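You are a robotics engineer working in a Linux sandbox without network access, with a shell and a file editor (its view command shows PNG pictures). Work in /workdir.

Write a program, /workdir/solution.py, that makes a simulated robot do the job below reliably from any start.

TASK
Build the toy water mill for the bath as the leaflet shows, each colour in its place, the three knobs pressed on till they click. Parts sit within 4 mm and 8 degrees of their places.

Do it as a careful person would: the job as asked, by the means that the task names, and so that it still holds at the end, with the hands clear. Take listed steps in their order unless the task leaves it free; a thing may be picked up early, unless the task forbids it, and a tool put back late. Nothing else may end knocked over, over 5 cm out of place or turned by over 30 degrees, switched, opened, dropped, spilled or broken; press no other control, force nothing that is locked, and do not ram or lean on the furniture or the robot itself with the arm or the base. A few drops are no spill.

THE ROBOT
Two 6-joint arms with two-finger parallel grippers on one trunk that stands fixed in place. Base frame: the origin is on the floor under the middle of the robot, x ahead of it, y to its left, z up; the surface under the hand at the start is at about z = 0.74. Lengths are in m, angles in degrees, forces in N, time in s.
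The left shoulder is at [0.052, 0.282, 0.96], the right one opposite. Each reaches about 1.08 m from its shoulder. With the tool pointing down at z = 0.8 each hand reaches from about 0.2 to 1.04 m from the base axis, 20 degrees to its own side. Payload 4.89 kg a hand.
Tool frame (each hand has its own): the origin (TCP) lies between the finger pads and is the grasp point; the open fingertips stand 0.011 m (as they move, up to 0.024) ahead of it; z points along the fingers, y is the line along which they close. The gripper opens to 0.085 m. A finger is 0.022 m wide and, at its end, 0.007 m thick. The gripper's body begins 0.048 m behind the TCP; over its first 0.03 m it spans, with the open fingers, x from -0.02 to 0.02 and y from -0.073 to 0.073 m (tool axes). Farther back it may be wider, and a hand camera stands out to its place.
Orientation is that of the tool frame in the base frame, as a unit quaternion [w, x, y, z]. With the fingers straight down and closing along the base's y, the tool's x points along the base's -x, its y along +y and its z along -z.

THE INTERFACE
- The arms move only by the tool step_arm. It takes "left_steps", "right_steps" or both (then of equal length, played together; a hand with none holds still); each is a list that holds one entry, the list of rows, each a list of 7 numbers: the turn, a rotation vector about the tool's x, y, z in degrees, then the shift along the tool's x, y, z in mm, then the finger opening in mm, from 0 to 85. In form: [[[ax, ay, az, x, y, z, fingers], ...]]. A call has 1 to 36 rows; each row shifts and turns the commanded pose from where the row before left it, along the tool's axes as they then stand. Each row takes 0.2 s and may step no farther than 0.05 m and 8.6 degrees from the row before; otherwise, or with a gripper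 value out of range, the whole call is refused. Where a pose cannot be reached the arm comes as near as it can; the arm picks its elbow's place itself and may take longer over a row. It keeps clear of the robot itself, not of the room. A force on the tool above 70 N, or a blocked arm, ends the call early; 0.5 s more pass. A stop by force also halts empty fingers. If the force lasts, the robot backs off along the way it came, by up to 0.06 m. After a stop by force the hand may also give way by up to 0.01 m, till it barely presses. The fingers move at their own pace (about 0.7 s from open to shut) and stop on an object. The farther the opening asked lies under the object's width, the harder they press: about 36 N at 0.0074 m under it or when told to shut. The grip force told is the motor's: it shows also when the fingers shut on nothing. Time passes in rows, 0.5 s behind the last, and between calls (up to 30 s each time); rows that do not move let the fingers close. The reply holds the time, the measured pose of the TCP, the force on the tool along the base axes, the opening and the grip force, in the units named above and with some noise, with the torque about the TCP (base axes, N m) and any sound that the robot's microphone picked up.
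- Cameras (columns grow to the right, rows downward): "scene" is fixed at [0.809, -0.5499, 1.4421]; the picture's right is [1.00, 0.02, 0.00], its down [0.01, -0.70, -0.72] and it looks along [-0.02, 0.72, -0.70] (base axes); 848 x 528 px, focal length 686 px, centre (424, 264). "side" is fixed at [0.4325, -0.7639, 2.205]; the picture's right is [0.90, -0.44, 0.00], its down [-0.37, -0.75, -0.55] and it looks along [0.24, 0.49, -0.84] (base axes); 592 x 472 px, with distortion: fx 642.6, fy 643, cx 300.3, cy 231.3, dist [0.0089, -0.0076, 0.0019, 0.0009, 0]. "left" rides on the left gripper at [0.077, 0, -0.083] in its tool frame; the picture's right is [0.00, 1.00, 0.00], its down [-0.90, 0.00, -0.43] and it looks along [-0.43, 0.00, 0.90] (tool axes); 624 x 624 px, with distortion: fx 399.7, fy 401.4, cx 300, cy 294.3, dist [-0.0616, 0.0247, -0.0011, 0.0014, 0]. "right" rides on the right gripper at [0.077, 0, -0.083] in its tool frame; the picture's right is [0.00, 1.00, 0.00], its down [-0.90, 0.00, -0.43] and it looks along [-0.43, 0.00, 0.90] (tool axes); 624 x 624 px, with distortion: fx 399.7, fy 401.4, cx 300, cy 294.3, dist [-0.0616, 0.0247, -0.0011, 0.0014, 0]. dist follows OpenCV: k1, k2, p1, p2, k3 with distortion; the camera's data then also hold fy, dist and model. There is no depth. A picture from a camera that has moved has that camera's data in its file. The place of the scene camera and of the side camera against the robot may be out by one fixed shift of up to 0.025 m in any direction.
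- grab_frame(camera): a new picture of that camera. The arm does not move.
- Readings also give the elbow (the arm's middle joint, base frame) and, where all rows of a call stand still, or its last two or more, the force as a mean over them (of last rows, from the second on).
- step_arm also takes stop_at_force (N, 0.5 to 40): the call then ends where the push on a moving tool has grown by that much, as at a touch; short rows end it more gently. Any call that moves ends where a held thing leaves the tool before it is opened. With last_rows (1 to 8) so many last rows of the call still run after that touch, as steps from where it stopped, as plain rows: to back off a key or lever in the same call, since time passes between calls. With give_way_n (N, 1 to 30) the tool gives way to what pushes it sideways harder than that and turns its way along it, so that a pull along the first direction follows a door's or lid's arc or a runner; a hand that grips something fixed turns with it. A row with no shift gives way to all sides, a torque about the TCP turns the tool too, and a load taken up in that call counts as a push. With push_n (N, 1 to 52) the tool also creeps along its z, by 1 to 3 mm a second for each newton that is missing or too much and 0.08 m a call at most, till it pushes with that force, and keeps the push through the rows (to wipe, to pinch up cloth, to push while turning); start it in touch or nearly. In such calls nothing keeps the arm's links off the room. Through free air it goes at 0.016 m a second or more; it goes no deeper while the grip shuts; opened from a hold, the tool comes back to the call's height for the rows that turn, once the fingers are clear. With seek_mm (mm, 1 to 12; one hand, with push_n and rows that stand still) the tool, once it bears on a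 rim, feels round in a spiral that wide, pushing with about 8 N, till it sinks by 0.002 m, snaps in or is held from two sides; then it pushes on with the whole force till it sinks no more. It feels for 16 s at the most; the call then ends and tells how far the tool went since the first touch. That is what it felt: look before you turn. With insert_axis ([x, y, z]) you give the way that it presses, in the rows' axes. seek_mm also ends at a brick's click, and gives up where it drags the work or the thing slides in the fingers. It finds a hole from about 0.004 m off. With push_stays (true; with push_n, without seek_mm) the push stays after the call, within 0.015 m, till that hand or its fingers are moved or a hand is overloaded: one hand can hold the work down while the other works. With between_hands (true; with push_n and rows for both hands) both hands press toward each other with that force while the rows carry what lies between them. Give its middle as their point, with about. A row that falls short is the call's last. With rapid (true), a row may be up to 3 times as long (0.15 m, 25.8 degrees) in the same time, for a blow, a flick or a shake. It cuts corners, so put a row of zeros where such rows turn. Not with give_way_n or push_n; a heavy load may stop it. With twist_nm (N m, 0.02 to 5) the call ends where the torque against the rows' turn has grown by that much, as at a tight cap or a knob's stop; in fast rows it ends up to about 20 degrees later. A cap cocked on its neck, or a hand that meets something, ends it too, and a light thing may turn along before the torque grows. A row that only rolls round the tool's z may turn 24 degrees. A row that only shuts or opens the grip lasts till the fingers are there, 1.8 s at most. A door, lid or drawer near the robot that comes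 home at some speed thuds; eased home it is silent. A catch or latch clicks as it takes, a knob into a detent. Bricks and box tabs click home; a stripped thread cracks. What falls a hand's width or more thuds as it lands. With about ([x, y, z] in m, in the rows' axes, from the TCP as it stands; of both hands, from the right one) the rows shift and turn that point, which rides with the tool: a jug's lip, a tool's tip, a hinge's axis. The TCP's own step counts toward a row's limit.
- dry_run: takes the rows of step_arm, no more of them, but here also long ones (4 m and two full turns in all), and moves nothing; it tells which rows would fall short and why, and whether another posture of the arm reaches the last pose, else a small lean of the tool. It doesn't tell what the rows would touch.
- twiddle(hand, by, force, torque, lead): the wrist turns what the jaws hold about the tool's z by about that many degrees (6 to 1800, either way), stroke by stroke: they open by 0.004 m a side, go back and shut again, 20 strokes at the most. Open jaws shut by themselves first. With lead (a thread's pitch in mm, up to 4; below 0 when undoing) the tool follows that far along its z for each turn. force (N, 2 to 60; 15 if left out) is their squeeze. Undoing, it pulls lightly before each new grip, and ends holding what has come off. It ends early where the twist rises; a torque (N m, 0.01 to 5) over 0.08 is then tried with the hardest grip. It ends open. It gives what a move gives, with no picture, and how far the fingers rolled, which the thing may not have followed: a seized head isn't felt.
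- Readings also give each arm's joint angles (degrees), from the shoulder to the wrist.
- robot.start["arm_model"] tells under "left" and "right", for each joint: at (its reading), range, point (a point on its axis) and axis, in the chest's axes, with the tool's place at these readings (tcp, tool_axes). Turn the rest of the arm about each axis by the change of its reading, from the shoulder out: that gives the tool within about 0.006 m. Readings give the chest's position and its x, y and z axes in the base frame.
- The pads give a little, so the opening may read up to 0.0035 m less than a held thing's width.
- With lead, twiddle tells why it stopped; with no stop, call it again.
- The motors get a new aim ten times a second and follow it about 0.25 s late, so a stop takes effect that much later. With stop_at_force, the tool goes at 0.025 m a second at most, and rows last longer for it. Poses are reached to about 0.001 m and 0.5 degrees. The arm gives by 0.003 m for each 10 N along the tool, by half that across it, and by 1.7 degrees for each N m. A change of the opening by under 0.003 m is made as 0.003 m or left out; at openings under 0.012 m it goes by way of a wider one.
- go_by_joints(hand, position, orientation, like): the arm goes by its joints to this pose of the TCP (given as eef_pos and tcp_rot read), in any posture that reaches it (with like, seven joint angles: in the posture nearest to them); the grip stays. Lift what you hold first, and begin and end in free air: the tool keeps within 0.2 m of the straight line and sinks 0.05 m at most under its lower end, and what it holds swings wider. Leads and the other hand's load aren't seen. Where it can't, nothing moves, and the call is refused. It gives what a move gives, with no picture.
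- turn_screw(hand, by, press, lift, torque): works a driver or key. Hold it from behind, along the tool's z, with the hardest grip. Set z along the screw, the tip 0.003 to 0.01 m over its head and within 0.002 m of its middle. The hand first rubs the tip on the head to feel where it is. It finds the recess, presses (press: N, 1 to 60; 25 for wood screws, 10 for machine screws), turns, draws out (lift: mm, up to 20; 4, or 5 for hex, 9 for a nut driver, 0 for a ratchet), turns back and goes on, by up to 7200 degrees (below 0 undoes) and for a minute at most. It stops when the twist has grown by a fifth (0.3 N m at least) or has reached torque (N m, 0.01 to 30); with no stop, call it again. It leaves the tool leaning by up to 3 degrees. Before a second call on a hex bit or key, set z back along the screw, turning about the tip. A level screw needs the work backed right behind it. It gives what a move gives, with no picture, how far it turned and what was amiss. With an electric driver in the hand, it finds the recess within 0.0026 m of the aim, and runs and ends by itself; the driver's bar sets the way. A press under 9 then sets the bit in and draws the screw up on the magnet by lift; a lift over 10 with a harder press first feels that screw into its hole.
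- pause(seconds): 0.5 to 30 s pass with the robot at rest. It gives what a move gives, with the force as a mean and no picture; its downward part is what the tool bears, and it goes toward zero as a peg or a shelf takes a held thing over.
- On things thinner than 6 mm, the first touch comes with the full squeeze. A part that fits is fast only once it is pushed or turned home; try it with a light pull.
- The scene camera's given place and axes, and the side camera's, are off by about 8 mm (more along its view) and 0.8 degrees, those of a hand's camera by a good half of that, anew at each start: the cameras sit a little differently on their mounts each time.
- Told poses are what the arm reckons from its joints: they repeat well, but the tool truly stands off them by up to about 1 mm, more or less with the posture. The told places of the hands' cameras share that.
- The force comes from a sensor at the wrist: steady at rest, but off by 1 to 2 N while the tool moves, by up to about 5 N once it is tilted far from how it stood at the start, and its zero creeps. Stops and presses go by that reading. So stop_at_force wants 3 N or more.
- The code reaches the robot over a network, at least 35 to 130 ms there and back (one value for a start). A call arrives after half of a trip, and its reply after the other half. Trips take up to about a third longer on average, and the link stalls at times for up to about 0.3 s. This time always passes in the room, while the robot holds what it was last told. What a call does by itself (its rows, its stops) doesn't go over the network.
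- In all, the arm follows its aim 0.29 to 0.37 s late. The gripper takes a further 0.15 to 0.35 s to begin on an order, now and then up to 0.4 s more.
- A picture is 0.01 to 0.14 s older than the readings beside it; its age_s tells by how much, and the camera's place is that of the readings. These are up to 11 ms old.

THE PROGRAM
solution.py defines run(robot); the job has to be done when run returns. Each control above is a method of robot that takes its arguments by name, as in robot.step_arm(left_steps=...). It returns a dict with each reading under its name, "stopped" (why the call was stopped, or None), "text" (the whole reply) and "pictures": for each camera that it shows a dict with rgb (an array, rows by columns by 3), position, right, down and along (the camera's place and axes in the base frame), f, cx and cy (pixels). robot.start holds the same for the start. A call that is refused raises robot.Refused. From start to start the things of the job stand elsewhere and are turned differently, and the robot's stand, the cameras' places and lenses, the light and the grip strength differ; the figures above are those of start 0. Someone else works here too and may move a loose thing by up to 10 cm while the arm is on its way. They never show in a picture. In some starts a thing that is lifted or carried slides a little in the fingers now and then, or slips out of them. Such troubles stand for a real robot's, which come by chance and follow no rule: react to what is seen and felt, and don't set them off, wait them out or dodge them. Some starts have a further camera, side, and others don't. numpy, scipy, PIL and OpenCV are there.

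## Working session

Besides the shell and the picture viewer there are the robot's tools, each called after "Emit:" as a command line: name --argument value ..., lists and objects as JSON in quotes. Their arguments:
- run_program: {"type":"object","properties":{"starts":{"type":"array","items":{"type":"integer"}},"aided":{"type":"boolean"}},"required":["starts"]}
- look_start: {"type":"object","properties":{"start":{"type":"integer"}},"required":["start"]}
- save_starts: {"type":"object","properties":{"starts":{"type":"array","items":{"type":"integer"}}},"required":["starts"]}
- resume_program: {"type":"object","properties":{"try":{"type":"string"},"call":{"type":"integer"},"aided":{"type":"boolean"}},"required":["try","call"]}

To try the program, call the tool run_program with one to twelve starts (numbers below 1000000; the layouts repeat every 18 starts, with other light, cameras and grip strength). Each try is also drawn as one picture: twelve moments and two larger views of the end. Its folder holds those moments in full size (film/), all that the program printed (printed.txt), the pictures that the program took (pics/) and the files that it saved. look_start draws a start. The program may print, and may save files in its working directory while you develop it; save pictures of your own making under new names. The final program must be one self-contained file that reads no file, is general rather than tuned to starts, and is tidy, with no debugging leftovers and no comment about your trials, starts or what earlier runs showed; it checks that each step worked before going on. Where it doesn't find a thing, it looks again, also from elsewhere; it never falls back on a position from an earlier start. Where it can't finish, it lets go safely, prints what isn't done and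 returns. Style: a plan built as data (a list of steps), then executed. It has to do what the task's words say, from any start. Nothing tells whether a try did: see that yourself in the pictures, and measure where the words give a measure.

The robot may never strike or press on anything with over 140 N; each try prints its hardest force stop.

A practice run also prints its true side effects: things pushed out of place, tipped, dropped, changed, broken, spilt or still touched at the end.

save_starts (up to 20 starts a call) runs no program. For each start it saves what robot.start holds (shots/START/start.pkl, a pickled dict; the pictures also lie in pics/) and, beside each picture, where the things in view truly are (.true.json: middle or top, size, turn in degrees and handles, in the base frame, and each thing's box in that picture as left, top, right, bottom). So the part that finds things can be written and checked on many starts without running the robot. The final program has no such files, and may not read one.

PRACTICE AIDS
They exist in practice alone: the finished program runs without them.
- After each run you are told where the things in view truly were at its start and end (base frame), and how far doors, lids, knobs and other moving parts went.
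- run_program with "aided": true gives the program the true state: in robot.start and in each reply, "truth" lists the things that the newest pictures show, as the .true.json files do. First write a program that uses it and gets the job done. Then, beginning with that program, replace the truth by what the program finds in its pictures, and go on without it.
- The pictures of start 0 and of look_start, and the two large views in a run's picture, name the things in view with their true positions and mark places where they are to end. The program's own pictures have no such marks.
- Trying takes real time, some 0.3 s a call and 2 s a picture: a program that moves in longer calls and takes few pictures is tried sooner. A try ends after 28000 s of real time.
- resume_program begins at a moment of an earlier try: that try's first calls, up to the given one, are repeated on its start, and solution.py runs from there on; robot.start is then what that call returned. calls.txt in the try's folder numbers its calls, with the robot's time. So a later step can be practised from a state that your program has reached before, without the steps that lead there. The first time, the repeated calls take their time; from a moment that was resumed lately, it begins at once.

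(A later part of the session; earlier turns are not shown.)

```bash
cd /workdir; cat src/30_vision.py
```

```text
# ---------------------------------------------------------------------------------------------
# Pictures: colours, outlines and the fit of a pose to them.
# ---------------------------------------------------------------------------------------------

TABLE_TINT = np.array([0.75, 0.70, 0.61], np.float32)
# Per colour: its hue and the saturation at which it begins to count, in light and in deep shade; its hues' range.
HUES = {"red": ((4, 0.36), (-2, 0.86), 11), "orange": ((27, 0.55), (3, 0.9), 9), "yellow": ((52, 0.4), (20, 0.95), 10),
        "green": ((108, 0.26), (118, 0.4), 36), "teal": ((181, 0.26), (156, 0.4), 18),
        "blue": ((214, 0.26), (230, 0.4), 20), "purple": ((268, 0.22), (294, 0.22), 28),
        "pink": ((330, 0.15), (372, 0.45), 25)}
# Pink differs from red by being paler: the saturation at which it ends, in light and in deep shade.
PINK_LIMIT = 0.55, 1.15


def ramp(values, low, high):
    return np.clip((values - low) / (high - low), 0, 1)


def sample(image, pixels):
    pixels = np.float32(pixels)
    return cv2.remap(image, pixels[..., 0], pixels[..., 1], cv2.INTER_LINEAR, borderMode=cv2.BORDER_REPLICATE)


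def warmth(shades):
    """How much red outweighs blue in the light behind these shades, with the camera's tone curve undone."""
    light = 0.03 - np.log(1.02 - shades)
    return np.log(light[..., 0] / light[..., 2])


class View:
    """A hand camera's picture, with the tool's pose and the finger opening at that time."""

    def __init__(self, picture, tool, arm, opening):
        self.rgb, self.tool, self.arm, self.opening = picture["rgb"], tool, arm, opening
        self.focus = np.array([picture["f"], picture.get("fy", picture["f"])])
        self.centre = np.array([picture["cx"], picture["cy"]])
        self.distortion = np.array(picture.get("dist", np.zeros(5)))
        self.lens = np.array([[self.focus[0], 0, self.centre[0]], [0, self.focus[1], self.centre[1]], [0, 0, 1]])
        self.carried, self.maps = None, {}

    @property
    def camera(self):
        return self.tool @ self.arm.mount

    def rays(self):
        """The directions of a coarse grid of pixels, row by row."""
        rows, columns = np.mgrid[1.5:self.rgb.shape[0]:4, 1.5:self.rgb.shape[1]:4]
        flat = cv2.undistortPoints(np.c_[columns.ravel(), rows.ravel()][:, None], self.lens, self.distortion)
        return unit(np.c_[flat[:, 0], np.ones(len(flat))]) @ self.camera[:3, :3].T

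    def cover(self, bodies):
        """The pixels that the (mesh, pose) pairs fill, with a small margin."""
        rays, (height, width) = self.rays(), self.rgb.shape[:2]
        met = np.zeros(len(rays), np.uint8)
        for mesh, pose in bodies:
            met |= np.isfinite(mesh.cast(pose, self.camera[:3, 3], rays)[0])
        coarse = met.reshape(-1, (width + 2) // 4)
        return cv2.dilate(cv2.resize(coarse, (width, height), interpolation=cv2.INTER_NEAREST), np.ones((7, 7))) > 0

    @property
    def hand(self):
        return [(mesh, self.tool) for mesh in hand_meshes(round(self.opening))]

    def around(self, part, parts):
        """The other parts in this picture, with the one that the hand carried."""
        return [other for other in [*parts, self.carried] if other not in (part, None)]

    def project(self, points):
        """Pixels of points; those far outside the lens's field land far outside the picture."""
        local = apply(inverse(self.camera), points)
        flat = local[..., :2] / np.maximum(local[..., 2:], 1e-3)
        flat = np.clip(flat, -1.5, 1.5)
        x, y = flat[..., 0], flat[..., 1]
        k1, k2, p1, p2, k3 = self.distortion
        r2 = x * x + y * y
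        scale = 1 + r2 * (k1 + r2 * (k2 + r2 * k3))
        bent = np.stack([x * scale + 2 * p1 * x * y + p2 * (r2 + 2 * x * x),
                         y * scale + 2 * p2 * x * y + p1 * (r2 + 2 * y * y)], -1)
        return bent * self.focus + self.centre

    def shows(self, pixels, margin=0):
        return np.all((pixels > margin) & (pixels < np.array(self.rgb.shape[1::-1]) - 1 - margin), -1)

    @cached_property
    def image(self):
        return cv2.GaussianBlur(np.float32(self.rgb) * self.arm.gain / 255, (0, 0), 0.6)

    @cached_property
    def hsv(self):
        return cv2.split(cv2.cvtColor(cv2.GaussianBlur(self.image, (0, 0), 0.6), cv2.COLOR_RGB2HSV))

    @cached_property
    def paleness(self):
        """How much less warm each pixel is than the table around it would be at the same brightness."""
        shades = cv2.GaussianBlur(np.float32(self.rgb) / 255, (0, 0), 0.85)
        paleness = np.float32(np.interp(shades[..., 1], *self.arm.table_warmth) - warmth(shades))
        coarse, usual = paleness[::4, ::4], 0
        _, saturation, value = (layer[::4, ::4] for layer in self.hsv)
        for _ in range(2):
            table = np.float32((np.abs(coarse - usual + 0.06) < 0.13) & (saturation < 0.45) & (value > 0.25))
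            total, weight = (cv2.GaussianBlur(layer, (0, 0), 10) for layer in (coarse * table, table))
            usual = total / (weight + 0.02)
        return paleness - cv2.resize(usual, paleness.shape[::-1])

    def colour(self, name):
        """How surely each pixel has the colour, from 0 to 1."""
        if name not in self.maps:
            hue, saturation, value = self.hsv
            if name == "white":
                share = ramp(self.paleness, 0.06, 0.14) * ramp(saturation, 0.36, 0.28) * ramp(value, 0.2, 0.35)
            elif name == "dark":
                share = ramp(value, 0.52, 0.42)
            else:
                (light, shade, width), dimness = HUES[name], np.exp(-4 * value)
                middle, least = (a + (b - a) * dimness for a, b in zip(light, shade))
                share = ramp(np.abs(wrapped(hue - middle)), width + 3, width - 3)
                share = share * ramp(saturation, least - 0.06, least + 0.06) * ramp(saturation * value, 0.03, 0.07)
                if name == "pink":
                    share = share * ramp(saturation - np.interp(dimness, (0, 1), PINK_LIMIT), 0.05, -0.05)
            self.maps[name] = np.float32(share)
        return self.maps[name]

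    def find_edges(self, pixels, normals, colour, backdrops, reach):
        """How far along each outward normal the colour ends or its backdrop's begins, in pixels, and how clearly."""
        steps = np.arange(-reach - 4.5, reach + 4.6, 0.5)
        lines = pixels[:, None] + steps[:, None] * normals[:, None]
        sideways = normals[:, None, ::-1] * [1, -1]
        shades = sum(sample(self.image, lines + k * sideways) for k in (-1, 0, 1)) / 3
        too_dark = 0.7 * ramp(shades.max(-1), 0.2, 0.12)
        shares = np.array([np.maximum(sample(self.colour(colour), lines), too_dark), np.ones_like(too_dark)])
        for backdrop in set(backdrops) - {None}:
            shares[1, backdrops == backdrop] -= sample(self.colour(backdrop), lines[backdrops == backdrop])
        shares = ndimage.uniform_filter1d(shares, 5, axis=2)
        leaving = (np.roll(shares, 6, 2) - np.roll(shares, -6, 2)).max(0)
        change = np.roll(shades, -1, 1) - np.roll(shades, 1, 1)
        slope = norm(change - 0.4 * change.mean(-1, keepdims=True))
        peak = (slope >= np.roll(slope, 1, 1)) & (slope > np.roll(slope, -1, 1)) & (np.abs(steps) <= reach)
        clearness = peak * ramp(slope, 0.004, 0.05) * ramp(leaving, 0.15, 0.7)
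        rank = clearness * slope ** 0.5 * (1 - 0.5 * (steps / reach) ** 2)
        rows, best = np.arange(len(pixels)), np.clip(rank.argmax(1), 1, len(steps) - 2)
        before, here, after = (slope[rows, best + k] for k in (-1, 0, 1))
        fine = (after - before) / np.maximum(2 * (2 * here - before - after), 1e-9)
        return steps[best] + 0.5 * np.clip(fine, -1, 1), clearness[rows, best]


def outline(part, pose, view, others):
    """Points of the part's visible outline, the directions that lead out of it, and the colours behind them."""
    mesh, eye = part.mesh, view.camera[:3, 3]
    points, along, first, second = mesh.edges
    to_eye = apply(inverse(pose), eye) - points
    facing_first, facing_second = (np.sum(normal * to_eye, 1) > 0 for normal in (first, second))
    keep = np.flatnonzero((facing_first != facing_second) & (norm(np.cross(along, unit(to_eye))) > 0.3))
    pixels = view.project(apply(pose, points[keep]))
    keep = keep[view.shows(pixels, 8)]
    out = unit(np.cross(along[keep], to_eye[keep]))
    out *= np.sign(np.sum(out * (first[keep] + second[keep]), 1))[:, None]
    out *= norm(to_eye[keep])[:, None] / view.focus[0]
    probes = apply(pose, points[keep] + np.multiply.outer([-2.2, 0.4, 3.0], out))
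    rays, depth = unit(probes - eye).reshape(-1, 3), norm(to_eye[keep])
    own, face = (result.reshape(3, -1) for result in mesh.cast(pose, eye, rays))
    front = np.where(facing_first[keep, None], first[keep], second[keep])
    clean = np.isfinite(own[0]) & np.isinf(own[1:]).all(0) & mesh.coloured[face[0]]
    clean &= np.sum(mesh.normals[face[0]] * front, 1) > 0.35
    others, rays = view.around(part, others), rays[np.tile(clean, 3)]
    bodies = view.hand + [(other.mesh, other.pose) for other in others]
    met = np.array([body.cast(place, eye, rays)[0] for body, place in bodies]).reshape(len(bodies), 3, -1)
    behind = np.array([None] * len(view.hand) + [other.colour for other in others])[met.argmin(0)]
    free = (met.min((0, 1)) > depth[clean]) & (behind != part.colour).all(0)
    points, out = apply(pose, points[keep[clean][free]]), out[clean][free] @ pose[:3, :3].T
    _, spread = np.unique(np.round(view.project(points) / 3), axis=0, return_index=True)
    return points[spread], out[spread], behind[-1, free][spread]


def measure_edges(view, colour, reach, points, out, backdrops=()):
    """For points on edges: pixels moved outward per mm of shift, the gap to the picture's edge, its clearness."""
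    if not len(points):
        return np.zeros((0, 3)), np.zeros(0), np.zeros(0)
    pixels = view.project(points)
    rate = np.stack([view.project(points + 0.05 * axis) - pixels for axis in (X, Y, Z)], -1) / 0.05
    normals = unit(np.einsum("nij,nj->ni", rate, out))
    return np.einsum("ni,nij->nj", normals, rate), *view.find_edges(pixels, normals, colour, backdrops, reach)


def robust_step(rows, so_far, freedom, reach):
    """Solves rows of (six slopes, gap, weight), discounting strays and allowing for blur that swells outlines.

    Gives the step, the gaps that are left, and the step's uncertainty.
    """
    slopes, gaps, trust = np.c_[rows[:, :6], np.ones(len(rows))], rows[:, 6], rows[:, 7]
    trust = trust / max(2, trust.sum() / 30)
    prior, change = np.diag(np.r_[freedom, 0.5] ** -2.0), np.zeros(7)
    for scale in np.geomspace(reach, max(0.6, reach / 6), 8):
        weights = 4 * trust / (1 + ((gaps - slopes @ change) / scale) ** 2) ** 2
        information = slopes.T * weights @ slopes + prior
        change = np.linalg.solve(information, slopes.T * weights @ gaps - prior @ np.r_[so_far, 0])
    return change[:6], gaps - slopes @ change, np.sqrt(np.diag(np.linalg.inv(information)))[:6]


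@dataclass
class Fit:
    """A fitted pose, how many outline points should show, how many do, and the pose's uncertainty."""
    pose: np.ndarray
    expected: int
    count: int
    spread: np.ndarray

    @property
    def support(self):
        return self.count / max(self.expected, 1)


def fit_part(part, pose, views, others, freedom, reaches=(10, 5, 2.5), axes=np.eye(3)):
    """Moves a pose till the part's outline lies on the pictures' edges.

    freedom holds the expected errors of the given pose: three shifts and three turns about the part's middle.
    """
    start, pivot, step = pose, apply(pose, part.mesh.middle), np.zeros(6)
    for reach in reaches:
        rows = []
        for view in views:
            points, out, backdrops = outline(part, pose, view, others)
            pull, gaps, clearness = measure_edges(view, part.colour, reach, points, out, backdrops)
            twist = np.radians(np.cross(points - apply(pose, part.mesh.middle), pull))
            rows.append(np.c_[pull @ axes, twist @ axes, gaps, clearness])
        rows = np.vstack(rows)
        change, residues, spread = robust_step(rows, step, freedom, reach)
        step = step + change
        pose = moved(start, np.r_[axes @ step[:3], axes @ step[3:]], pivot)
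    count = int(np.sum((rows[:, 7] > 0.2) & (np.abs(residues) < 1.5)))
    return Fit(pose, len(rows), count, spread)


def coverage(part, pose, views, others):
    """The share of the part's unhidden surface that has its colour; 0 if no picture shows more than a sliver."""
    points, coloured = part.mesh.surface(max(3, round(part.mesh.radius / 9)))
    points, shares = apply(pose, points[coloured]), []
    for view in views:
        eye, pixels = view.camera[:3, 3], view.project(points)
        inside = view.shows(pixels, 2)
        rays, depth = unit(points[inside] - eye), norm(points[inside] - eye)
        bodies = view.hand + [(other.mesh, other.pose) for other in view.around(part, others)]
        free = part.mesh.cast(pose, eye, rays)[0] > depth - 0.5
        for mesh, place in bodies:
            free[free] = mesh.cast(place, eye, rays[free])[0] > depth[free] + 0.5
        if free.sum() > 0.06 * len(points):
            shares.append(sample(view.colour(part.colour), pixels[inside][free][None])[0])
    return np.concatenate(shares).mean() if shares else 0.0


def confirmed(part, fit, views, others):
    """Whether the pictures bear a fit out, by its outline and by its colour."""
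    return fit.support > 0.4 and fit.count >= 15 and fit.support * coverage(part, fit.pose, views, others) > 0.3
```

```bash
cd /workdir; cat src/20_hand.py src/40_search.py src/50_arm.py
```

```text
# ---------------------------------------------------------------------------------------------
# The hand, in its tool frame.
# ---------------------------------------------------------------------------------------------

DOWN = turn(Y, 180)
NOMINAL_MOUNT = shift(76.9, 0, -83) @ turn(Y, -25.51) @ turn(Z, 90)
PAD_LENGTH, PAD_HALF_WIDTH, PAD_THICKNESS = 37.5, 11.0, 7.5
PALM, BODY = ((-11, -18, -70), (11, 18, -47)), ((-24, -40, -100), (24, 40, -58))
REAR = [((-62, -45, -175), (42, 45, -78)), ((20, -22, -120), (100, 22, -64)), ((-55, -55, -300), (55, 55, -175))]
# Edges that the hand's camera sees against the table: two ends, and the direction that leads outward.
# A finger's edges are measured from the middle of its pad's tip.
FINGER_EDGES = [((-11, 0, -35), (-11, 0, -7), -Y), ((-7, 0.13, 0), (5, 0.13, 0), -Y),
                ((9.12, 1, -1.2), (9.12, 5, -1.2), X), ((7, 13.3, -12), (7, 13.3, -30), Y)]
PALM_EDGES = [((8.93, 9, -48), (8.93, 14.5, -48), X), ((8.05, 6.5, -48), (5.35, 1.5, -48), X - Y / 2)]


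def tip_reach(opening):
    """How far the fingertips stand ahead of the TCP: they swing on links as they close."""
    return np.sqrt(57.5 ** 2 - (opening / 2 - 5.7) ** 2) - 33.0


def finger_boxes(opening):
    """One finger (the one at +y) as boxes: pad, its holder, and the links."""
    inner, tip = opening / 2, tip_reach(opening)
    return [((-PAD_HALF_WIDTH, inner, tip - PAD_LENGTH), (PAD_HALF_WIDTH, inner + PAD_THICKNESS, tip)),
            ((-8, inner + 7, tip - 40), (8, inner + 14, tip - 8)),
            ((-20, inner + 1, tip - 58), (20, inner + 15, tip - 37)),
            ((-14, inner + 7, tip - 58), (14, inner + 32, tip - 40)),
            ((-20, 6 + inner * 0.3, -85), (20, 54 + inner * 0.45, tip - 56))]


def mirrored(low, high):
    return (low[0], -high[1], low[2]), (high[0], -low[1], high[2])


@lru_cache(maxsize=None)
def hand_meshes(opening):
    """What of the hand can hide things from its camera."""
    pad, *links = finger_boxes(opening)
    finger = [pad] + [(np.subtract(low, 1), np.add(high, 1)) for low, high in links]
    return [Mesh([box(*corners) for corners in finger]), Mesh([box(*mirrored(*corners)) for corners in finger]),
            Mesh([box(*PALM), box(*BODY)])]


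@lru_cache(maxsize=None)
def hand_points(opening):
    """Points on the hand that can meet something from above, densest at the fingertips."""
    pad, holder, *links = finger_boxes(opening)
    fingers = [(pad, 4), (holder, 7)] + [(link, 10) for link in links]
    boxes = fingers + [(mirrored(*corners), spacing) for corners, spacing in fingers]
    boxes += [(PALM, 7), (BODY, 12)] + [(corners, 18) for corners in REAR]
    points = []
    for (low, high), spacing in boxes:
        axes = [np.linspace(a, b, int(np.ceil((b - a) / spacing)) + 1) for a, b in zip(low, high)]
        grid = np.stack(np.meshgrid(*axes), -1).reshape(-1, 3)
        points.append(grid[np.isclose(grid[:, 2], high[2]) | np.isclose(grid[:, 0], low[0])
                           | np.isclose(grid[:, 0], high[0])])
    return np.vstack(points)


def hand_edges(opening):
    """Points on the edges of the hand that its camera sees, and the directions that lead outward."""
    tip = np.array([0, opening / 2, tip_reach(opening)])
    lines = [(np.linspace(a, b, 12) + tip, out) for a, b, out in FINGER_EDGES]
    lines += [(np.linspace(a, b, 12), out) for a, b, out in PALM_EDGES if opening > 35]
    points, out = np.vstack([line for line, _ in lines]), np.repeat([out for _, out in lines], 12, axis=0)
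    along = np.repeat([line[-1] - line[0] for line, _ in lines], 12, axis=0)
    across = unit(np.cross(along, points - NOMINAL_MOUNT[:3, 3]))
    across *= np.sign(np.sum(across * out, 1))[:, None]
    return np.vstack([points, points * [1, -1, 1]]), np.vstack([across, across * [1, -1, 1]])


# ---------------------------------------------------------------------------------------------
# Calibrating a hand's camera, and finding the parts.
# ---------------------------------------------------------------------------------------------

# The area that is searched, and the span from the table's front edge to as far ahead as a hand can get at a thing.
AREA_CORNER, AREA_CELLS, CELL = np.array([560.0, -560.0]), (200, 445), 3.0
NEAREST, FARTHEST = 580.0, 1085.0
# How far off a first guess at a pose may be: three shifts and three turns.
ON_TABLE, ANYHOW = (8, 8, 0.4, 0.1, 0.1, 8), (6, 6, 6, 10, 10, 10)


def balance_colours(arm, views):
    """Sets the camera's gains so that the table has its usual tint, and learns its warmth from shade to glare."""
    spots = np.mgrid[640:960:4, -250:550:4, TABLE:TABLE + 1].reshape(3, -1).T
    shades = []
    for view in views:
        pixels = view.project(spots)
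        columns, rows = np.int32(pixels[view.shows(pixels)]).T
        shades.append(view.rgb[rows, columns][~view.cover(view.hand)[rows, columns]] / 255)
    shades = np.vstack(shades)
    usual = np.median(shades, 0)
    unlike = norm(unit(shades) - unit(usual))
    arm.gain = np.float32(TABLE_TINT / np.median(shades[unlike < 0.06], 0))
    table = shades[unlike < 0.2]
    groups = np.array_split(table[np.argsort(table[:, 1])], 20)
    arm.table_warmth = np.transpose([(np.median(group[:, 1]), np.median(warmth(group))) for group in groups])


def fit_mount(arm, views, guess):
    """Moves the camera's mount from a guess till the hand's own edges fit; gives the share of them that do."""
    arm.mount = guess
    for reach in (45, 30, 16, 8, 4, 2.5):
        rows = []
        for view in views:
            points, out = hand_edges(view.opening)
            axes = view.tool[:3, :3]
            points = apply(view.tool, points)
            pull, gaps, clearness = measure_edges(view, "dark", reach, points, out @ axes.T)
            twist = np.radians(np.cross(points - view.camera[:3, 3], pull)) @ axes
            rows.append(np.c_[-pull @ axes, -twist, gaps, clearness][view.shows(view.project(points), 4)])
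        rows, so_far = np.vstack(rows), step_between(NOMINAL_MOUNT, arm.mount)
        change, residues, _ = robust_step(rows, so_far, (5, 5, 8, 1, 1, 1), reach)
        arm.mount = moved(arm.mount, change)
    return np.mean((rows[:, 7] > 0.2) & (np.abs(residues) < 1))


def calibrate_mount(arm, views):
    """Finds how the camera sits on the hand; gives the share of the hand's edges that bear it out."""
    fits = [(fit_mount(arm, views, NOMINAL_MOUNT @ shift(z=ahead)), arm.mount) for ahead in (0, -8, 8, -16, 16)]
    return fit_mount(arm, views, max(fits, key=lambda fit: fit[0])[1])


def occupancy(part, views, others, heights):
    """For each height above each cell of the table, how surely the pictures show the part's colour there."""
    total = np.zeros((len(heights), *AREA_CELLS, 2), np.float32)
    for view in views:
        same = [(other.mesh, other.pose) for other in view.around(part, others) if other.colour == part.colour]
        rest = [(other.mesh, other.pose) for other in view.around(part, others) if other.colour != part.colour]
        share = np.where(view.cover(same), 0.5, np.maximum(view.colour(part.colour), 0.45 * view.cover(rest)))
        seen = ~view.cover(view.hand)
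        image = cv2.undistort(np.float32(np.dstack([share * seen, seen])), view.lens, view.distortion)
        lens = view.lens @ inverse(view.camera)[:3]
        for layer, z in zip(total, heights):
            grid = lens @ [[0, CELL, AREA_CORNER[0]], [CELL, 0, AREA_CORNER[1]], [0, 0, TABLE + z], [0, 0, 1]]
            layer += cv2.warpPerspective(image, grid, AREA_CELLS[::-1], flags=cv2.INTER_LINEAR | cv2.WARP_INVERSE_MAP)
    return (total[..., 0] + 0.01) / (total[..., 1] + 0.025)


@lru_cache(maxsize=None)
def probes(mesh):
    """Points on a body's coloured surface, and points of a shell around it."""
    points, coloured = mesh.surface(max(3, round(mesh.radius / 9)))
    random = np.random.default_rng(0)
    cloud = random.uniform(mesh.low - 8, mesh.high + 8, (6000, 3))
    outside = (cloud @ mesh.hull.equations[:, :3].T + mesh.hull.equations[:, 3]).max(1)
    return random.permutation(points[coloured])[:220], cloud[(outside > 3.5) & (outside < 7)][:220]


def table_guesses(volume, inside, shell, poses):
    """Slides each pose over the table to where its inside points are occupied and its shell isn't."""
    margin = int(np.abs(apply_each(poses, shell)).max() / CELL) + 3
    cells = np.argwhere(cv2.dilate(volume.max(0), np.ones((7, 7))) > 0.7)
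    volume = np.pad(volume, [(0, 0), (margin, margin), (margin, margin)], constant_values=0.3)
    strides = np.array(volume.strides) // volume.itemsize

    def mean(at, points):
        offsets = np.int64(np.round(points[points[:, 2] > -1][:, [2, 0, 1]] / CELL)) @ strides
        return volume.ravel()[((at + margin) @ strides[1:])[:, None] + offsets].mean(1)

    found = []
    for pose in poses:
        likely = cells[mean(cells, apply(pose, inside[:10])) > 0.55]
        scores = mean(likely, apply(pose, inside)) - mean(likely, apply(pose, shell))
        for k in np.argsort(-scores)[:max(12, 150 // len(poses))]:
            found.append((scores[k], shift(*(AREA_CORNER + CELL * likely[k]), TABLE) @ pose))
    return [pose for score, pose in sorted(found, key=lambda entry: -entry[0]) if score > 0.12]


def lying_guesses(part, views, others, rest):
    """The poses, lying in this way, at which the part best explains the pictures' colours."""
    inside, shell = probes(part.mesh)
    volume = occupancy(part, views, others, np.arange(0, apply(rest, shell)[:, 2].max() + CELL, CELL))
    still = part.shape.turned and abs(rest[2, 2]) > 0.99
    spins = turns(Z, 1 if still else int(np.clip(1.3 * part.mesh.radius, 24, 120)))
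    best = []
    for pose in table_guesses(volume, inside, shell, spins @ rest):
        if all(mismatch(part.shape, pose, other) > 4 + 0.2 * part.mesh.radius for other in best):
            best.append(pose)
        if len(best) == 4:
            break
    return best


def free_guesses(part, views, others):
    """Poses on or against other parts that explain the pictures' colours, bred from random ones."""
    mesh, random = part.mesh, np.random.default_rng(0)
    volume = occupancy(part, views, others, np.arange(0, 240, CELL)).transpose(1, 2, 0)
    corner, (inside, shell) = np.r_[AREA_CORNER, TABLE], probes(mesh)

    def mean(middles, spins, points):
        places = (middles[:, None] + (points - mesh.middle) @ spins.transpose(0, 2, 1) - corner) / CELL
        return ndimage.map_coordinates(volume, np.moveaxis(places, -1, 0), order=0, cval=0.3).mean(1)

    dense = ndimage.uniform_filter(volume, 3) + ndimage.uniform_filter(volume, int(min(mesh.radius, 35) / 2))
    peaks = np.argwhere((dense == ndimage.maximum_filter(dense, 11)) & (dense > 1.1))
    peaks, found = corner + CELL * peaks[np.argsort(-dense[tuple(peaks.T)])], []
    props = [(other.kind, other.points(8)) for other in others]
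    props = np.vstack([points[points[:, 2] < TABLE + 15] if kind == "leaflet" else points for kind, points in props])
    for peak in peaks[KDTree(props).query(peaks)[0] < mesh.radius + 10][:6].repeat(2, axis=0):
        middles, spins = np.tile(peak, (30, 1)), Rotation.random(30, random).as_matrix()
        for spread in np.geomspace(1, 0.04, 9):
            change = Rotation.from_rotvec(random.normal(0, spread, (600, 3))).as_matrix()
            middles = middles.repeat(20, axis=0) + random.normal(0, spread * mesh.radius / 2, (600, 3))
            spins = change @ spins.repeat(20, axis=0)
            scores = mean(middles, spins, inside) - mean(middles, spins, shell)
            best = np.argsort(-scores)[:30]
            middles, spins = middles[best], spins[best]
        pose = shift(*(middles[0] - spins[0] @ mesh.middle))
        pose[:3, :3] = spins[0]
        found.append((scores.max(), pose))
    best = [pose for score, pose in sorted(found, key=lambda entry: -entry[0])[:4] if score > 0.1]
    return best + [part.levelled(pose, [rest])[0] for pose in best[:3] for rest in part.shape.rests]


def is_possible(part, pose, others):
    """Whether the part could lie at this pose: in reach, and not sunk into the table or into another part."""
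    points = apply(pose, probes(part.mesh)[0])
    sunk, eyes = points[:, 2] < TABLE - 3, points.mean(0) + np.outer([-500, 500], Z)
    for other in others:
        sunk |= np.all([other.mesh.cast(other.pose, eye, unit(points - eye))[0] < norm(points - eye) - 2
                        for eye in eyes], 0)
    return sunk.mean() < 0.15 and NEAREST < points[:, 0].mean() < FARTHEST


def find(part, views, others, fallen=False, hints=()):
    """Looks for the part upright on the table or, if it may have fallen, anywhere. Gives its fit, or None."""
    fits = {}

    def attempt(pose, freedom):
        if freedom is ANYHOW:
            pose = fit_part(part, pose, views, others, ANYHOW, (20,)).pose
        fit = fit_part(part, pose, views, others, freedom, (12, 6, 2.5))
        if is_possible(part, fit.pose, others):
            merit = fit.support * np.sqrt(fit.count) * coverage(part, fit.pose, views, others)
            fits[merit * (1 if freedom is ON_TABLE else 0.9)] = fit

    def leader():
        return [fits[max(fits)].pose] if fits else []

    for rest in part.shape.rests if fallen else part.shape.rests[:1]:
        for pose in lying_guesses(part, views, others, rest):
            attempt(pose, ON_TABLE)
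    for pose in leader():
        attempt(turned_round(part, pose), ON_TABLE)
    if fallen:
        for pose in [*hints, *free_guesses(part, views, others), *leader()]:
            attempt(pose, ANYHOW)
        for pose, tilt in itertools.product([*hints, *leader()], level(circle(25, 5), 0)):
            attempt(moved(pose, np.r_[0, 0, 0, tilt], apply(pose, part.mesh.middle)), ANYHOW)
    return fits[max(fits)] if fits and confirmed(part, fits[max(fits)], views, others) else None


def find_leaflet(leaflet, base, views):
    """The pose of the leaflet behind the base, from the white edge along its foot; None if it isn't seen."""
    along = np.random.default_rng(0).uniform(-0.5, 0.5, 120) * LEAFLET_WIDTH
    inside = np.c_[along, np.full(120, 4), np.zeros(120)]
    ends = np.c_[np.sign(along) * (LEAFLET_WIDTH / 2 + 8) + along / 10, inside[:, 1:]]
    shell = np.vstack([inside - 8 * Y, ends[:30]])
    poses = np.array([turn(Z, yaw) for yaw in range(-140, -40)])
    white = occupancy(leaflet, views, [], [0])
    white[:, AREA_CORNER[0] + CELL * np.arange(AREA_CELLS[0]) < base.middle[0]] = 0
    return next(iter(table_guesses(white, inside, shell, poses)), None)


def turned_round(part, pose):
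    return moved(pose, np.r_[0, 0, 0, 180 * Z], apply(pose, part.mesh.middle))


def buoy_peg_relief(views, pose):
    """How much the pictures change across the base's buoy peg, were the base at this pose."""
    points, changes = apply(pose, Mesh([peg(*BUOY_PEG)]).surface(1.5)[0]), []
    for view in views:
        pixels = view.project(points)
        if view.shows(pixels, 3).all() and sample(view.colour("blue"), pixels[None]).mean() > 0.9:
            slopes = np.hypot(*np.gradient(np.log(view.hsv[2] + 0.05)))
            changes.append(sample(slopes, pixels[None]).mean())
    return np.median(changes) if changes else 0.0


def shows_hole(knob, pose, views):
    """Whether the pictures bear out a dark hole in the foot of a knob at this pose."""
    contrasts = []
    for view in views:
        hole, rim = (view.project(apply(pose, level(circle(radius, 12), 0)))[None] for radius in (4.3, 9.2))
        if sample(view.colour(knob.colour), rim).mean() > 0.6:
            contrasts.append(np.median(1 - sample(view.hsv[2], hole) / (sample(view.hsv[2], rim) + 0.01)))
    return sum(contrasts) > 0.08 * len(contrasts)


def knob_pose(knob, views, others):
    """How a knob lies. Its outline is much the same upright and upside down, so there the hole decides."""
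    tilts = [np.eye(4), turn(Y, 180), *turns(Z, 8) @ turn(Y, 90)]
    poses = shift(*knob.middle) @ tilts @ shift(*-knob.mesh.middle)
    freedom = 2, 2, 2, 4, 4, 15
    upright, inverted, *lying = (fit_part(knob, pose, views, others, freedom, (6, 3, 2.5)) for pose in poses)
    standing = inverted if shows_hole(knob, inverted.pose, views) else upright
    return max(standing, *lying, key=lambda fit: fit.support).pose


def mismatch(shape, pose, other):
    """How far two poses of a shape lie apart, at its worst corner and but for its symmetry."""
    corners = shape.mesh.corners
    return norm(apply_each(pose @ shape.twins, corners) - apply(other, corners)).max(1).min()


# ---------------------------------------------------------------------------------------------
# An arm: its reach and its moves.
# ---------------------------------------------------------------------------------------------

class Chain:
    """An arm's kinematics, for many postures at once."""
    JOINTS = [0, 1, 3, 4, 5, 6]
    ELBOW, PITCH, ROLL = 2, 4, 5

    def __init__(self, start, side):
        model = start["arm_model"][side]
        chest = np.eye(4)
        chest[:3, :3], chest[:3, 3] = np.transpose(start["chest axes"]), 1000 * np.array(start["chest position"])
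        self.angles, self.ranges, points, axes = (np.array(model[key], float)[self.JOINTS]
                                                  for key in ("at", "range", "point", "axis"))
        self.points, self.axes = apply(chest, 1000 * points), unit(axes @ chest[:3, :3].T)
        self.tcp = apply(chest, 1000 * np.array(model["tcp"]))
        self.tool_axes = chest[:3, :3] @ np.transpose(model["tool_axes"])

    def forward(self, angles):
        """The TCP, the tool's axes, and each joint's point and axis."""
        spin, offset = np.tile(np.eye(3), (len(angles), 1, 1)), np.zeros((len(angles), 3))
        points, axes = [], []
        for point, axis, change in zip(self.points, self.axes, np.radians(angles - self.angles).T):
            points.append(spin @ point + offset)
            axes.append(spin @ axis)
            cross = np.cross(np.eye(3), axis)
            sine, cosine = np.sin(change)[:, None, None], np.cos(change)[:, None, None]
            spin = spin @ (np.eye(3) + sine * cross + (1 - cosine) * (cross @ cross))
            offset = points[-1] - spin @ point
        return spin @ self.tcp + offset, spin @ self.tool_axes, np.stack(points, 1), np.stack(axes, 1)

    def solve(self, poses):
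        """The joint angles for tool poses, and which poses are in easy reach."""
        lever = 300.0
        angles, active = np.tile(self.angles, (len(poses), 1)), np.arange(len(poses))
        for _ in range(22):
            tcp, tool_axes, points, axes = self.forward(angles[active])
            twist = Rotation.from_matrix(poses[active, :3, :3] @ tool_axes.transpose(0, 2, 1)).as_rotvec()
            error = np.c_[poses[active, :3, 3] - tcp, lever * twist]
            rates = np.concatenate([np.cross(axes, tcp[:, None] - points), lever * axes], -1)
            change = np.linalg.solve(rates @ rates.transpose(0, 2, 1) + 50 * np.eye(6), rates @ error[..., None])
            angles[active] += np.clip(np.degrees(change[..., 0]), -25, 25)
            angles[:, self.ELBOW] = np.maximum(angles[:, self.ELBOW], 8)
            active = active[norm(error) > 0.5]
            if not len(active):
                break
        easy = np.all((angles > self.ranges[:, 0] + 12) & (angles < self.ranges[:, 1] - 8), 1)
        easy &= np.abs(angles[:, self.PITCH] - 90) < 62
        easy[active] = False
        return angles, easy

    def wrist(self, angles):
        """Points along the middle of the forearm and the wrist."""
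        elbow, forearm_end, wrist = self.forward(angles)[2].transpose(1, 0, 2)[2:5]
        return np.stack([(elbow + forearm_end) / 2, forearm_end, wrist], 1)


def path(start, waypoints, stride, arc=8):
    """Poses at most a stride and an arc apart along straight legs; the wrist never winds round its far side."""
    poses = []
    for end in waypoints:
        first, last = (step_between(DOWN, pose) for pose in (start, end))
        count = int(np.ceil(max(norm(last[:3] - first[:3]) / stride, norm(last[3:] - first[3:]) / arc) - 1e-3))
        poses += [moved(DOWN, first + (last - first) * k / count) for k in range(1, count + 1)]
        start = end
    return np.array(poses or [start])


class Arm:
    """One arm with its hand and camera. The aim is the pose last commanded."""

    def __init__(self, robot, side):
        self.robot, self.side, self.chain = robot, side, Chain(robot.start, side)
        self.mount, self.gain, self.table_warmth = NOMINAL_MOUNT, np.ones(3, np.float32), None
        self.clicks = 0
        self.read(robot.start)
        self.aim, self.opening = self.pose, 85.0

    def read(self, reply):
        w, *vector = reply[f"{self.side}_tcp_rot"]
        self.pose = shift(*1000 * np.array(reply[f"{self.side}_eef_pos"]))
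        self.pose[:3, :3] = Rotation.from_quat([*vector, w]).as_matrix()
        self.width = 1000 * reply[f"{self.side}_grip_width"]
        self.force = np.array(reply.get(f"{self.side}_mean force") or reply[f"{self.side}_wrist_force"])
        self.stopped = reply["stopped"]
        self.listen(reply)

    def listen(self, reply):
        self.clicks += "snap" in reply["text"] or "click" in reply["text"]

    def move(self, waypoints, stride=35.0, opening=None, **options):
        """Goes through the waypoints and tells whether it came to their end."""
        self.opening = self.opening if opening is None else float(np.clip(opening, 0, 85))
        poses = path(self.aim, waypoints, stride)
        for first in range(0, len(poses), 33):
            leg = [self.aim, *poses[first:first + 33]]
            rows = [self.row(inverse(before) @ after) for before, after in zip(leg, leg[1:])]
            rows += [self.row(np.eye(4))] * 2 * (first + 33 >= len(poses))
            self.read(self.robot.step_arm(**{f"{self.side}_steps": [rows]}, **options))
            self.aim = leg[-1]
            miss = step_between(self.aim, self.pose)
            if self.stopped or norm(miss[:3]) > 42 or norm(miss[3:]) > 5:
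                self.aim = nearest_on(leg, self.pose)
                return False
        return True

    def row(self, step):
        step = step_between(np.eye(4), step)
        return [*step[3:].tolist(), *step[:3].tolist(), self.opening]

    def reaches(self, pose):
        return self.chain.solve(pose[None])[1][0]

    def grip(self, opening):
        self.opening = float(np.clip(opening, 0, 85))
        self.read(self.robot.step_arm(**{f"{self.side}_steps": [[self.row(np.eye(4))]]}))

    def trust_readings(self):
        """In free air the tool stands about where it was sent, so a lasting difference is the aim's fault."""
        miss = step_between(self.aim, self.pose)
        self.aim = moved(self.aim, miss * ramp(np.abs(miss), -1.5, 2))

    def look(self):
        reply = self.robot.grab_frame(camera=self.side)
        self.listen(reply)
        picture = reply["pictures"][self.side]
        axes = np.transpose([picture["right"], picture["down"], picture["along"]])
        tool = self.pose.copy()
        tool[:3, :3] = Rotation.from_matrix(axes @ NOMINAL_MOUNT[:3, :3].T).as_matrix()
        return View(picture, tool, self, self.width)


def nearest_on(poses, pose):
    """The pose on a path that lies nearest to the given one."""
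    fine = np.array([poses[0], *path(poses[0], poses, 0.25, 0.25)])
    turns_off = norm((fine[:, :3, :3] - pose[:3, :3]).reshape(-1, 9))
    return fine[np.argmin(norm(fine[:, :3, 3] - pose[:3, 3]) + 30 * turns_off)]
```

```bash
cd /workdir; cat src/60_planning.py
```

```text
# ---------------------------------------------------------------------------------------------
# Planning grasps and ways. Every part is approached and left straight from above.
# ---------------------------------------------------------------------------------------------

# An empty hand travels over the tallest loose part, wherever that is; a part is carried low, lest it fall far.
TRAVEL_FLOOR, CARRY_FLOOR = TABLE + 118, TABLE + 22
# The middle of the table's handiest area, and how near to the table's front edge a part may be brought.
HANDY, FRONT_LIMIT = np.array([760, 30, TABLE]), 630.0
TAKE_GAP, RELEASE_GAP, CLEARANCE = 6.0, 4.0, 1.2
# How far the fingertips may reach past the middle of a grip.
BITES = (16, 12, 9, 7, 5.5, 4, 2.5, 1, 0)


class Mishap(Exception):
    """Something didn't go as planned."""


class Terrain:
    """The tops of parts, as obstacles for whatever comes from above, and the least height for travel."""
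    CORNER, CELLS, CELL = np.array([200.0, -800.0], np.float32), (550, 800), 2.0

    def __init__(self, parts, floor=TRAVEL_FLOOR):
        self.tops, self.floor = {0: np.zeros(self.CELLS, np.float32)}, floor
        for part in parts:
            points = part.points(1.4)
            np.maximum.at(self.tops[0].ravel(), self.cells(points), np.float32(points[:, 2]))

    def cells(self, points):
        rows, columns = (np.clip(np.int32((points[..., k] - self.CORNER[k]) / self.CELL + 0.5), 0, self.CELLS[k] - 1)
                         for k in (0, 1))
        return rows * self.CELLS[1] + columns

    def top(self, cells, margin):
        if margin not in self.tops:
            size = 2 * round(margin / self.CELL) + 1
            form = cv2.MORPH_ELLIPSE if margin < 30 else cv2.MORPH_RECT
            self.tops[margin] = cv2.dilate(self.tops[0], cv2.getStructuringElement(form, (size, size)))
        return self.tops[margin].ravel()[cells]

    def overlaps(self, points, *margins):
        """How far each set of points has to rise to stand over all that lies within each margin of it."""
        cells = self.cells(points)
        return [(self.top(cells, margin) - points[..., 2]).max(-1) for margin in margins]

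    def travel_rise(self, points):
        """How far each set of points has to rise to travel; below zero if it could go lower."""
        return np.maximum(self.overlaps(points, 20)[0] + 20, self.floor - points[..., 2].min(-1))

    def clear_of(self, pose, points):
        """The tool pose, raised till these points on the tool can travel."""
        return raised(pose, max(self.travel_rise(apply(pose, points)), 0))

    def meets_arm(self, arm, angles):
        return self.overlaps(arm.chain.wrist(angles), 70)[0] > -70


@dataclass(frozen=True, eq=False)
class Grasp:
    """The tool's pose in a part's frame, for one of its grips."""
    grip: Grip
    tool: np.ndarray
    bite: float


@lru_cache(maxsize=None)
def grasps_of(shape):
    return [Grasp(grip, shift(*grip.middle) @ swing(Y, np.array(grip.across)) @ turn(Y, lean)
                  @ shift(z=bite - tip_reach(grip.width)), bite)
            for grip in shape.grips for lean in np.arange(-180, 180, 7.5) for bite in BITES]


def stance_costs(arm, part, tools, width, gap, terrain):
    """How awkward each tool pose is, with the fingers round the part; inf where it can't be taken up."""
    opening = round(width + 2 * gap)
    hand = hand_points(opening) + Z * (tip_reach(width) - tip_reach(opening))
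    costs = np.full(len(tools), np.inf)
    upright = (tools[:, 2, 2] < -0.54) & (np.abs(tools[:, 2, 1]) < 0.35)
    unwound = np.einsum("nij,ij->n", tools[:, :3, :3], DOWN[:3, :3]) > -0.85
    live = np.flatnonzero(upright & unwound)
    live = live[apply_each(tools[live], hand[ConvexHull(hand).vertices])[..., 2].min(1) > TABLE + CLEARANCE]
    points = apply_each(tools[live], hand)
    touching, *near = (overlap > -CLEARANCE for overlap in terrain.overlaps(points, 2, 4, 6, 10, 16))
    free = ~touching & (Terrain([part]).overlaps(points, 0)[0] < -CLEARANCE)
    live, points, near = live[free], points[free], np.array(near)[:, free]
    if not len(live):
        return costs
    rise = np.maximum(terrain.travel_rise(points), terrain.travel_rise(part.points(8))) + 15
    (low, easy), (high, easy_high) = arm.chain.solve(tools[live]), arm.chain.solve(raised(tools[live], rise))
    elbow, roll = np.minimum(low, high)[:, Chain.ELBOW], low[:, Chain.ROLL]
    lean = np.degrees(np.arcsin(-tools[live, 2, 0]))
    cost = np.array([1.5, 0.6, 0.3, 0.15]) @ near + ((lean - 5) / 25) ** 2 + (roll / 100) ** 2
    cost += (np.maximum(35 - elbow, 0) / 14) ** 2 + np.abs(np.degrees(tools[live, 2, 1])) / 2.5
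    costs[live] = np.where(easy & easy_high & ~terrain.meets_arm(arm, low), cost, np.inf)
    return costs


def fingertip_stances(leans):
    """Tool poses, all round and at these leans, with the shut fingertips at the origin; and the lean of each."""
    tips = [spin @ turn(Y, -lean) @ DOWN @ shift(z=-tip_reach(0)) for lean in leans for spin in turns(Z, 24)]
    return np.array(tips), np.repeat(leans, 24)


def pressing_stance(arms, knob, terrain):
    """An arm, and the tool's pose in the knob's frame at which its shut fingertips touch the knob's top."""
    tips, leans = fingertip_stances(range(0, 25, 4))
    tips = raised(tips, knob.mesh.high[2])
    costs = np.array([stance_costs(arm, knob, raised(knob.pose @ tips, 8), 0, 0, terrain) for arm in arms])
    costs += (leans / 6) ** 2
    if np.isinf(costs.min()):
        raise Mishap(f"no hand reaches the {knob.kind}'s top")
    side, k = np.unravel_index(costs.argmin(), costs.shape)
    return arms[side], tips[k]


@dataclass(eq=False)
class Stop:
    """Where a part is let go, and the pose at which it then comes to rest."""
    release: np.ndarray
    rest: np.ndarray
    effort: float = 0.0


@dataclass
class Carry:
    """A way to take a part from a pose to a stop with one grasp. The twins turn it at both ends."""
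    cost: float
    arm: Arm = None
    grasp: Grasp = None
    start_twin: np.ndarray = None
    end_twin: np.ndarray = None
    stop: Stop = None


@dataclass
class Shove:
    """A push with shut fingertips: the tool's pose at its start, and the way that it goes."""
    cost: float
    arm: Arm = None
    start: np.ndarray = None
    way: np.ndarray = None


def cheapest(options):
    """The option that costs least; None if none is feasible."""
    return min((option for option in options if option and np.isfinite(option.cost)), key=lambda option: option.cost,
               default=None)


def tipped(shape, rest, other):
    """Poses, tipped on the table from one rest toward another, from which the part drops back into the first."""
    corners = shape.mesh.hull.points[shape.mesh.hull.vertices]
    toward = max(shape.twins[:, :3, :3] @ other[2, :3] @ rest[:3, :3].T, key=lambda up: up[2])
    axis, poses = np.cross(toward, Z), []
    for degrees in range(5, 85, 5):
        pose = turn(unit(axis), degrees) @ rest
        lowest = min(corners, key=lambda corner: corner @ pose[2, :3])
        poses.append(shift(*apply(rest, lowest) * [1, 1, 0] - apply(pose, lowest)) @ pose)
    heights = [apply(pose, shape.mesh.mass_centre)[2] for pose in poses]
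    safe = int(np.argmax(heights)) - 3
    return [poses[safe], poses[safe // 2]] if norm(axis) > 0.3 and safe > 1 else []


def remoteness(spots):
    return norm((spots - HANDY) * [2, 1, 0])


def free_spots(terrain, room, count):
    """Places on the table, well apart, with this much room around them; the handiest first."""
    spots = np.mgrid[660:880:15, -260:520:15, TABLE:TABLE + 1].reshape(3, -1).T
    cramped = sum(terrain.top(terrain.cells(spots), round(room + margin)) > 0 for margin in (12, 25, 40, 55, 90))
    chosen = []
    for k in np.argsort(remoteness(spots) + 90 * cramped):
        if cramped[k] < 5 and len(chosen) < count and all(norm(spots[k] - spot) > 100 for spot in chosen):
            chosen.append(spots[k])
    return chosen


class Planner:
    """Finds how to carry one part among the others, shunning the tool poses that have failed before."""

    def __init__(self, arms, part, terrain, failed):
        self.arms, self.part, self.terrain, self.failed, self.known = arms, part, terrain, failed, {}
        self.tumbled = (part.pose @ part.shape.twins)[:, 2, 2].max() < 0.98
        self.spots = free_spots(terrain, part.mesh.radius, 3)

    def tool_costs(self, arm, pose, tools, width, gap):
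        costs = stance_costs(arm, Part(self.part.kind, pose), tools, width, gap, self.terrain)
        for failed in self.failed:
            near = norm(tools[:, :3, 3] - failed[:3, 3]) < 30
            costs += 8 * near * ramp(norm((tools - failed)[:, :3, :3].reshape(-1, 9)), 1.2, 0.2)
        return costs

    def stances(self, arm, pose, gap):
        """For each grasp, the least cost of holding the part at this pose, and the twin that gives it."""
        key, shape = (arm.side, pose.tobytes(), gap), self.part.shape
            costs = []
            for grip, grasps in itertools.groupby(grasps_of(shape), lambda grasp: grasp.grip):
                tools = (pose @ shape.twins @ np.array([grasp.tool for grasp in grasps])[:, None]).reshape(-1, 4, 4)
                costs.append(self.tool_costs(arm, pose, tools, grip.width, gap).reshape(-1, len(shape.twins)))
            costs = np.vstack(costs)
            self.known[key] = costs.min(1), shape.twins[costs.argmin(1)]

    def carry(self, start, stop, into_mill=False):
        """The best single grasp from a pose to a stop."""
        grasps, options = grasps_of(self.part.shape), [Carry(np.inf)]
        tools = np.array([grasp.tool for grasp in grasps])
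        shallow = np.array([4 / (1 + grasp.bite / 2) for grasp in grasps])
        for arm in self.arms:
            take, start_twins = self.stances(arm, start, TAKE_GAP)
            if np.isfinite(take.min()):
                leave, end_twins = self.stances(arm, stop.release, RELEASE_GAP if into_mill else TAKE_GAP)
                slanting = (stop.release @ end_twins @ tools)[:, 2, 2] > -0.78
                costs = take + leave + shallow + stop.effort + 10 * into_mill * slanting
                k = costs.argmin()
                options.append(Carry(costs[k], arm, grasps[k], start_twins[k], end_twins[k], stop))
        return min(options, key=lambda carry: carry.cost)

    def stopovers(self, spot, yaw):
        """Ways to set the part down at a spot, to be grasped anew: upright or, if it has tumbled, in any way."""
        shape, stops = self.part.shape, []
        rests = shape.rests if self.tumbled else shape.rests[:1]
        for k, rest in enumerate(rests):
            leaning = [pose for other in rests[k + 1:] for pose in tipped(shape, rest, other)]
            for spin in (0, 90, 180, 270, 45, 225):
                there = shift(*spot) @ turn(Z, yaw + spin)
                if spin == 0 or not (shape.turned and abs(rest[2, 2]) > 0.99):
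                    resting = there @ rest
                    stops.append(Stop(resting, resting, 3))
                stops += [Stop(there @ pose, resting, 4 + angle(pose[2, :3], rest[2, :3]) / 12) for pose in leaning]
        return stops

    def first_leg(self, end):
        """The carry to begin with: to the end, or to a stopover from which the end is easier to reach; or None."""
        start = self.part.pose
        if all(np.isinf(self.stances(arm, start, TAKE_GAP)[0].min()) for arm in self.arms):
            return None
        best = self.carry(start, end, into_mill=True)
        cost = best.cost
        for spot in self.spots:
            if cost < (25 if best.stop is not end else 12):
                break
            stops = self.stopovers(spot, heading(end.rest[:, 0]))
            rests = {id(stop.rest): stop.rest for stop in stops}
            onward = {key: self.carry(rest, end, into_mill=True).cost for key, rest in rests.items()}
            for key in 2 * [*rests] if self.tumbled else ():
                ways = [self.carry(rests[key], stop).cost + onward[id(stop.rest)] for stop in stops]
                onward[key] = min(onward[key], *ways)
            for stop in stops:
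                first = self.carry(start, stop)
                if first.cost + onward[id(stop.rest)] < cost:
                    best, cost = first, first.cost + onward[id(stop.rest)]
        return cheapest([best])

    def aside(self):
        """The best carry to a free spot, or None."""
        start = self.part.pose
        stops = [stop for spot in self.spots for stop in self.stopovers(spot, heading(start[:, 0]))]
        return cheapest(self.carry(start, stop) for stop in stops)

    def pushes(self):
        """Pushes as (cost, way, height): they slide the part into the open or, if it is there, topple it."""
        points, pose, middle = self.part.points(3), self.part.pose, self.part.middle
        low, high = points[:, 2].min(), points[:, 2].max()
        tangled, hemmed_in = self.terrain.overlaps(points, 0, 25)
        for direction in level(circle(1, 16), 0):
            way = 60 * direction
            swept = points + np.linspace(0, way, 7)[1:, None]
            if self.terrain.overlaps(swept, 0)[0].max() > max(tangled, 0) + 2:
                continue
            if direction[0] < 0 and swept[..., 0].min() < FRONT_LIMIT:
                continue
            crowding = sum(overlap > 0 for overlap in self.terrain.overlaps(swept[-1], 4, 12, 25, 40))
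            if self.tumbled and hemmed_in < 0 and remoteness(middle) < 330:
                stoutness = np.ptp(points @ direction) / (high - low)
                yield crowding + 6 * stoutness + 4 * (1 + direction @ pose[:3, 2]), way, high - 6
            else:
                for height in np.linspace(low + 2.5, high - 5, 4):
                    yield 3 * crowding + remoteness(middle + way) / 12 + (height - low) / 6, way, height

    def shoves(self, cost, way, height):
        """For each arm, the best stance for a push through the part's centre of mass."""
        pose, direction = self.part.pose, unit(way)
        centre, points = apply(pose, self.part.mesh.mass_centre), self.part.points(3)
        ahead, aside = np.array([direction, np.cross(Z, direction)]) @ (points - centre).T
        met = ahead[(np.abs(aside) < 14) & (points[:, 2] > height + 2)]
        if not len(met):
            return
        tips, leans = fingertip_stances((0, 20, 35, 50))
        start = shift(*(centre + (met.min() - 18) * direction)[:2], height)
        tools = raised(start @ tips, PAD_HALF_WIDTH * np.sin(np.radians(leans)))
        for arm in self.arms:
            stages = [shift(*gone) for gone in np.linspace(0, way, 5)]
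            costs = np.max([self.tool_costs(arm, stage @ pose, stage @ tools, 0, 0) for stage in stages], 0)
            yield Shove(cost + costs.min() / 2, arm, tools[costs.argmin()], way)

    def best_shove(self):
        best = None
        for push in sorted(self.pushes(), key=lambda push: push[0]):
            if not best or push[0] < best.cost:
                best = cheapest([best, *self.shoves(*push)])
        return best


def mileage(poses):
    """How far along a way each of its poses lies, counting turns too."""
    shifts = norm(np.diff(poses[:, :3, 3], axis=0))
    spins = norm(np.diff(poses[:, :3, :3], axis=0).reshape(-1, 9))
    return np.r_[0, np.cumsum(np.maximum(shifts, 150 * spins))]


def route(arm, goal, terrain, cargo, low):
    """A way from the arm's aim to a goal, clear for these points on the tool; if low, it hugs the terrain."""
    for back in (0, 80, 170):
        poses = np.array([arm.aim, *path(arm.aim, [shift(-back) @ arm.aim, shift(-back) @ goal, goal], 6, 2)])
        rises = terrain.travel_rise(apply_each(poses, cargo))
        rises[[0, -1]] = np.maximum(rises[[0, -1]], 0)
        heights = poses[:, 2, 3] + (rises if low else np.maximum(rises, 0))
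        heights = np.minimum(np.maximum.accumulate(heights), np.maximum.accumulate(heights[::-1])[::-1])
        along = mileage(raised(poses, -poses[:, 2, 3]))
        poses[:, 2, 3] = (heights - 2 * np.abs(along - along[:, None])).max(1)
        angles, easy = arm.chain.solve(poses)
        if easy[6:].all() and not terrain.meets_arm(arm, angles)[6:].any():
            _, kept = np.unique(mileage(poses) // 22, return_index=True)
            return [*poses[kept], poses[-1], goal]
    raise Mishap("no free way was found")
```

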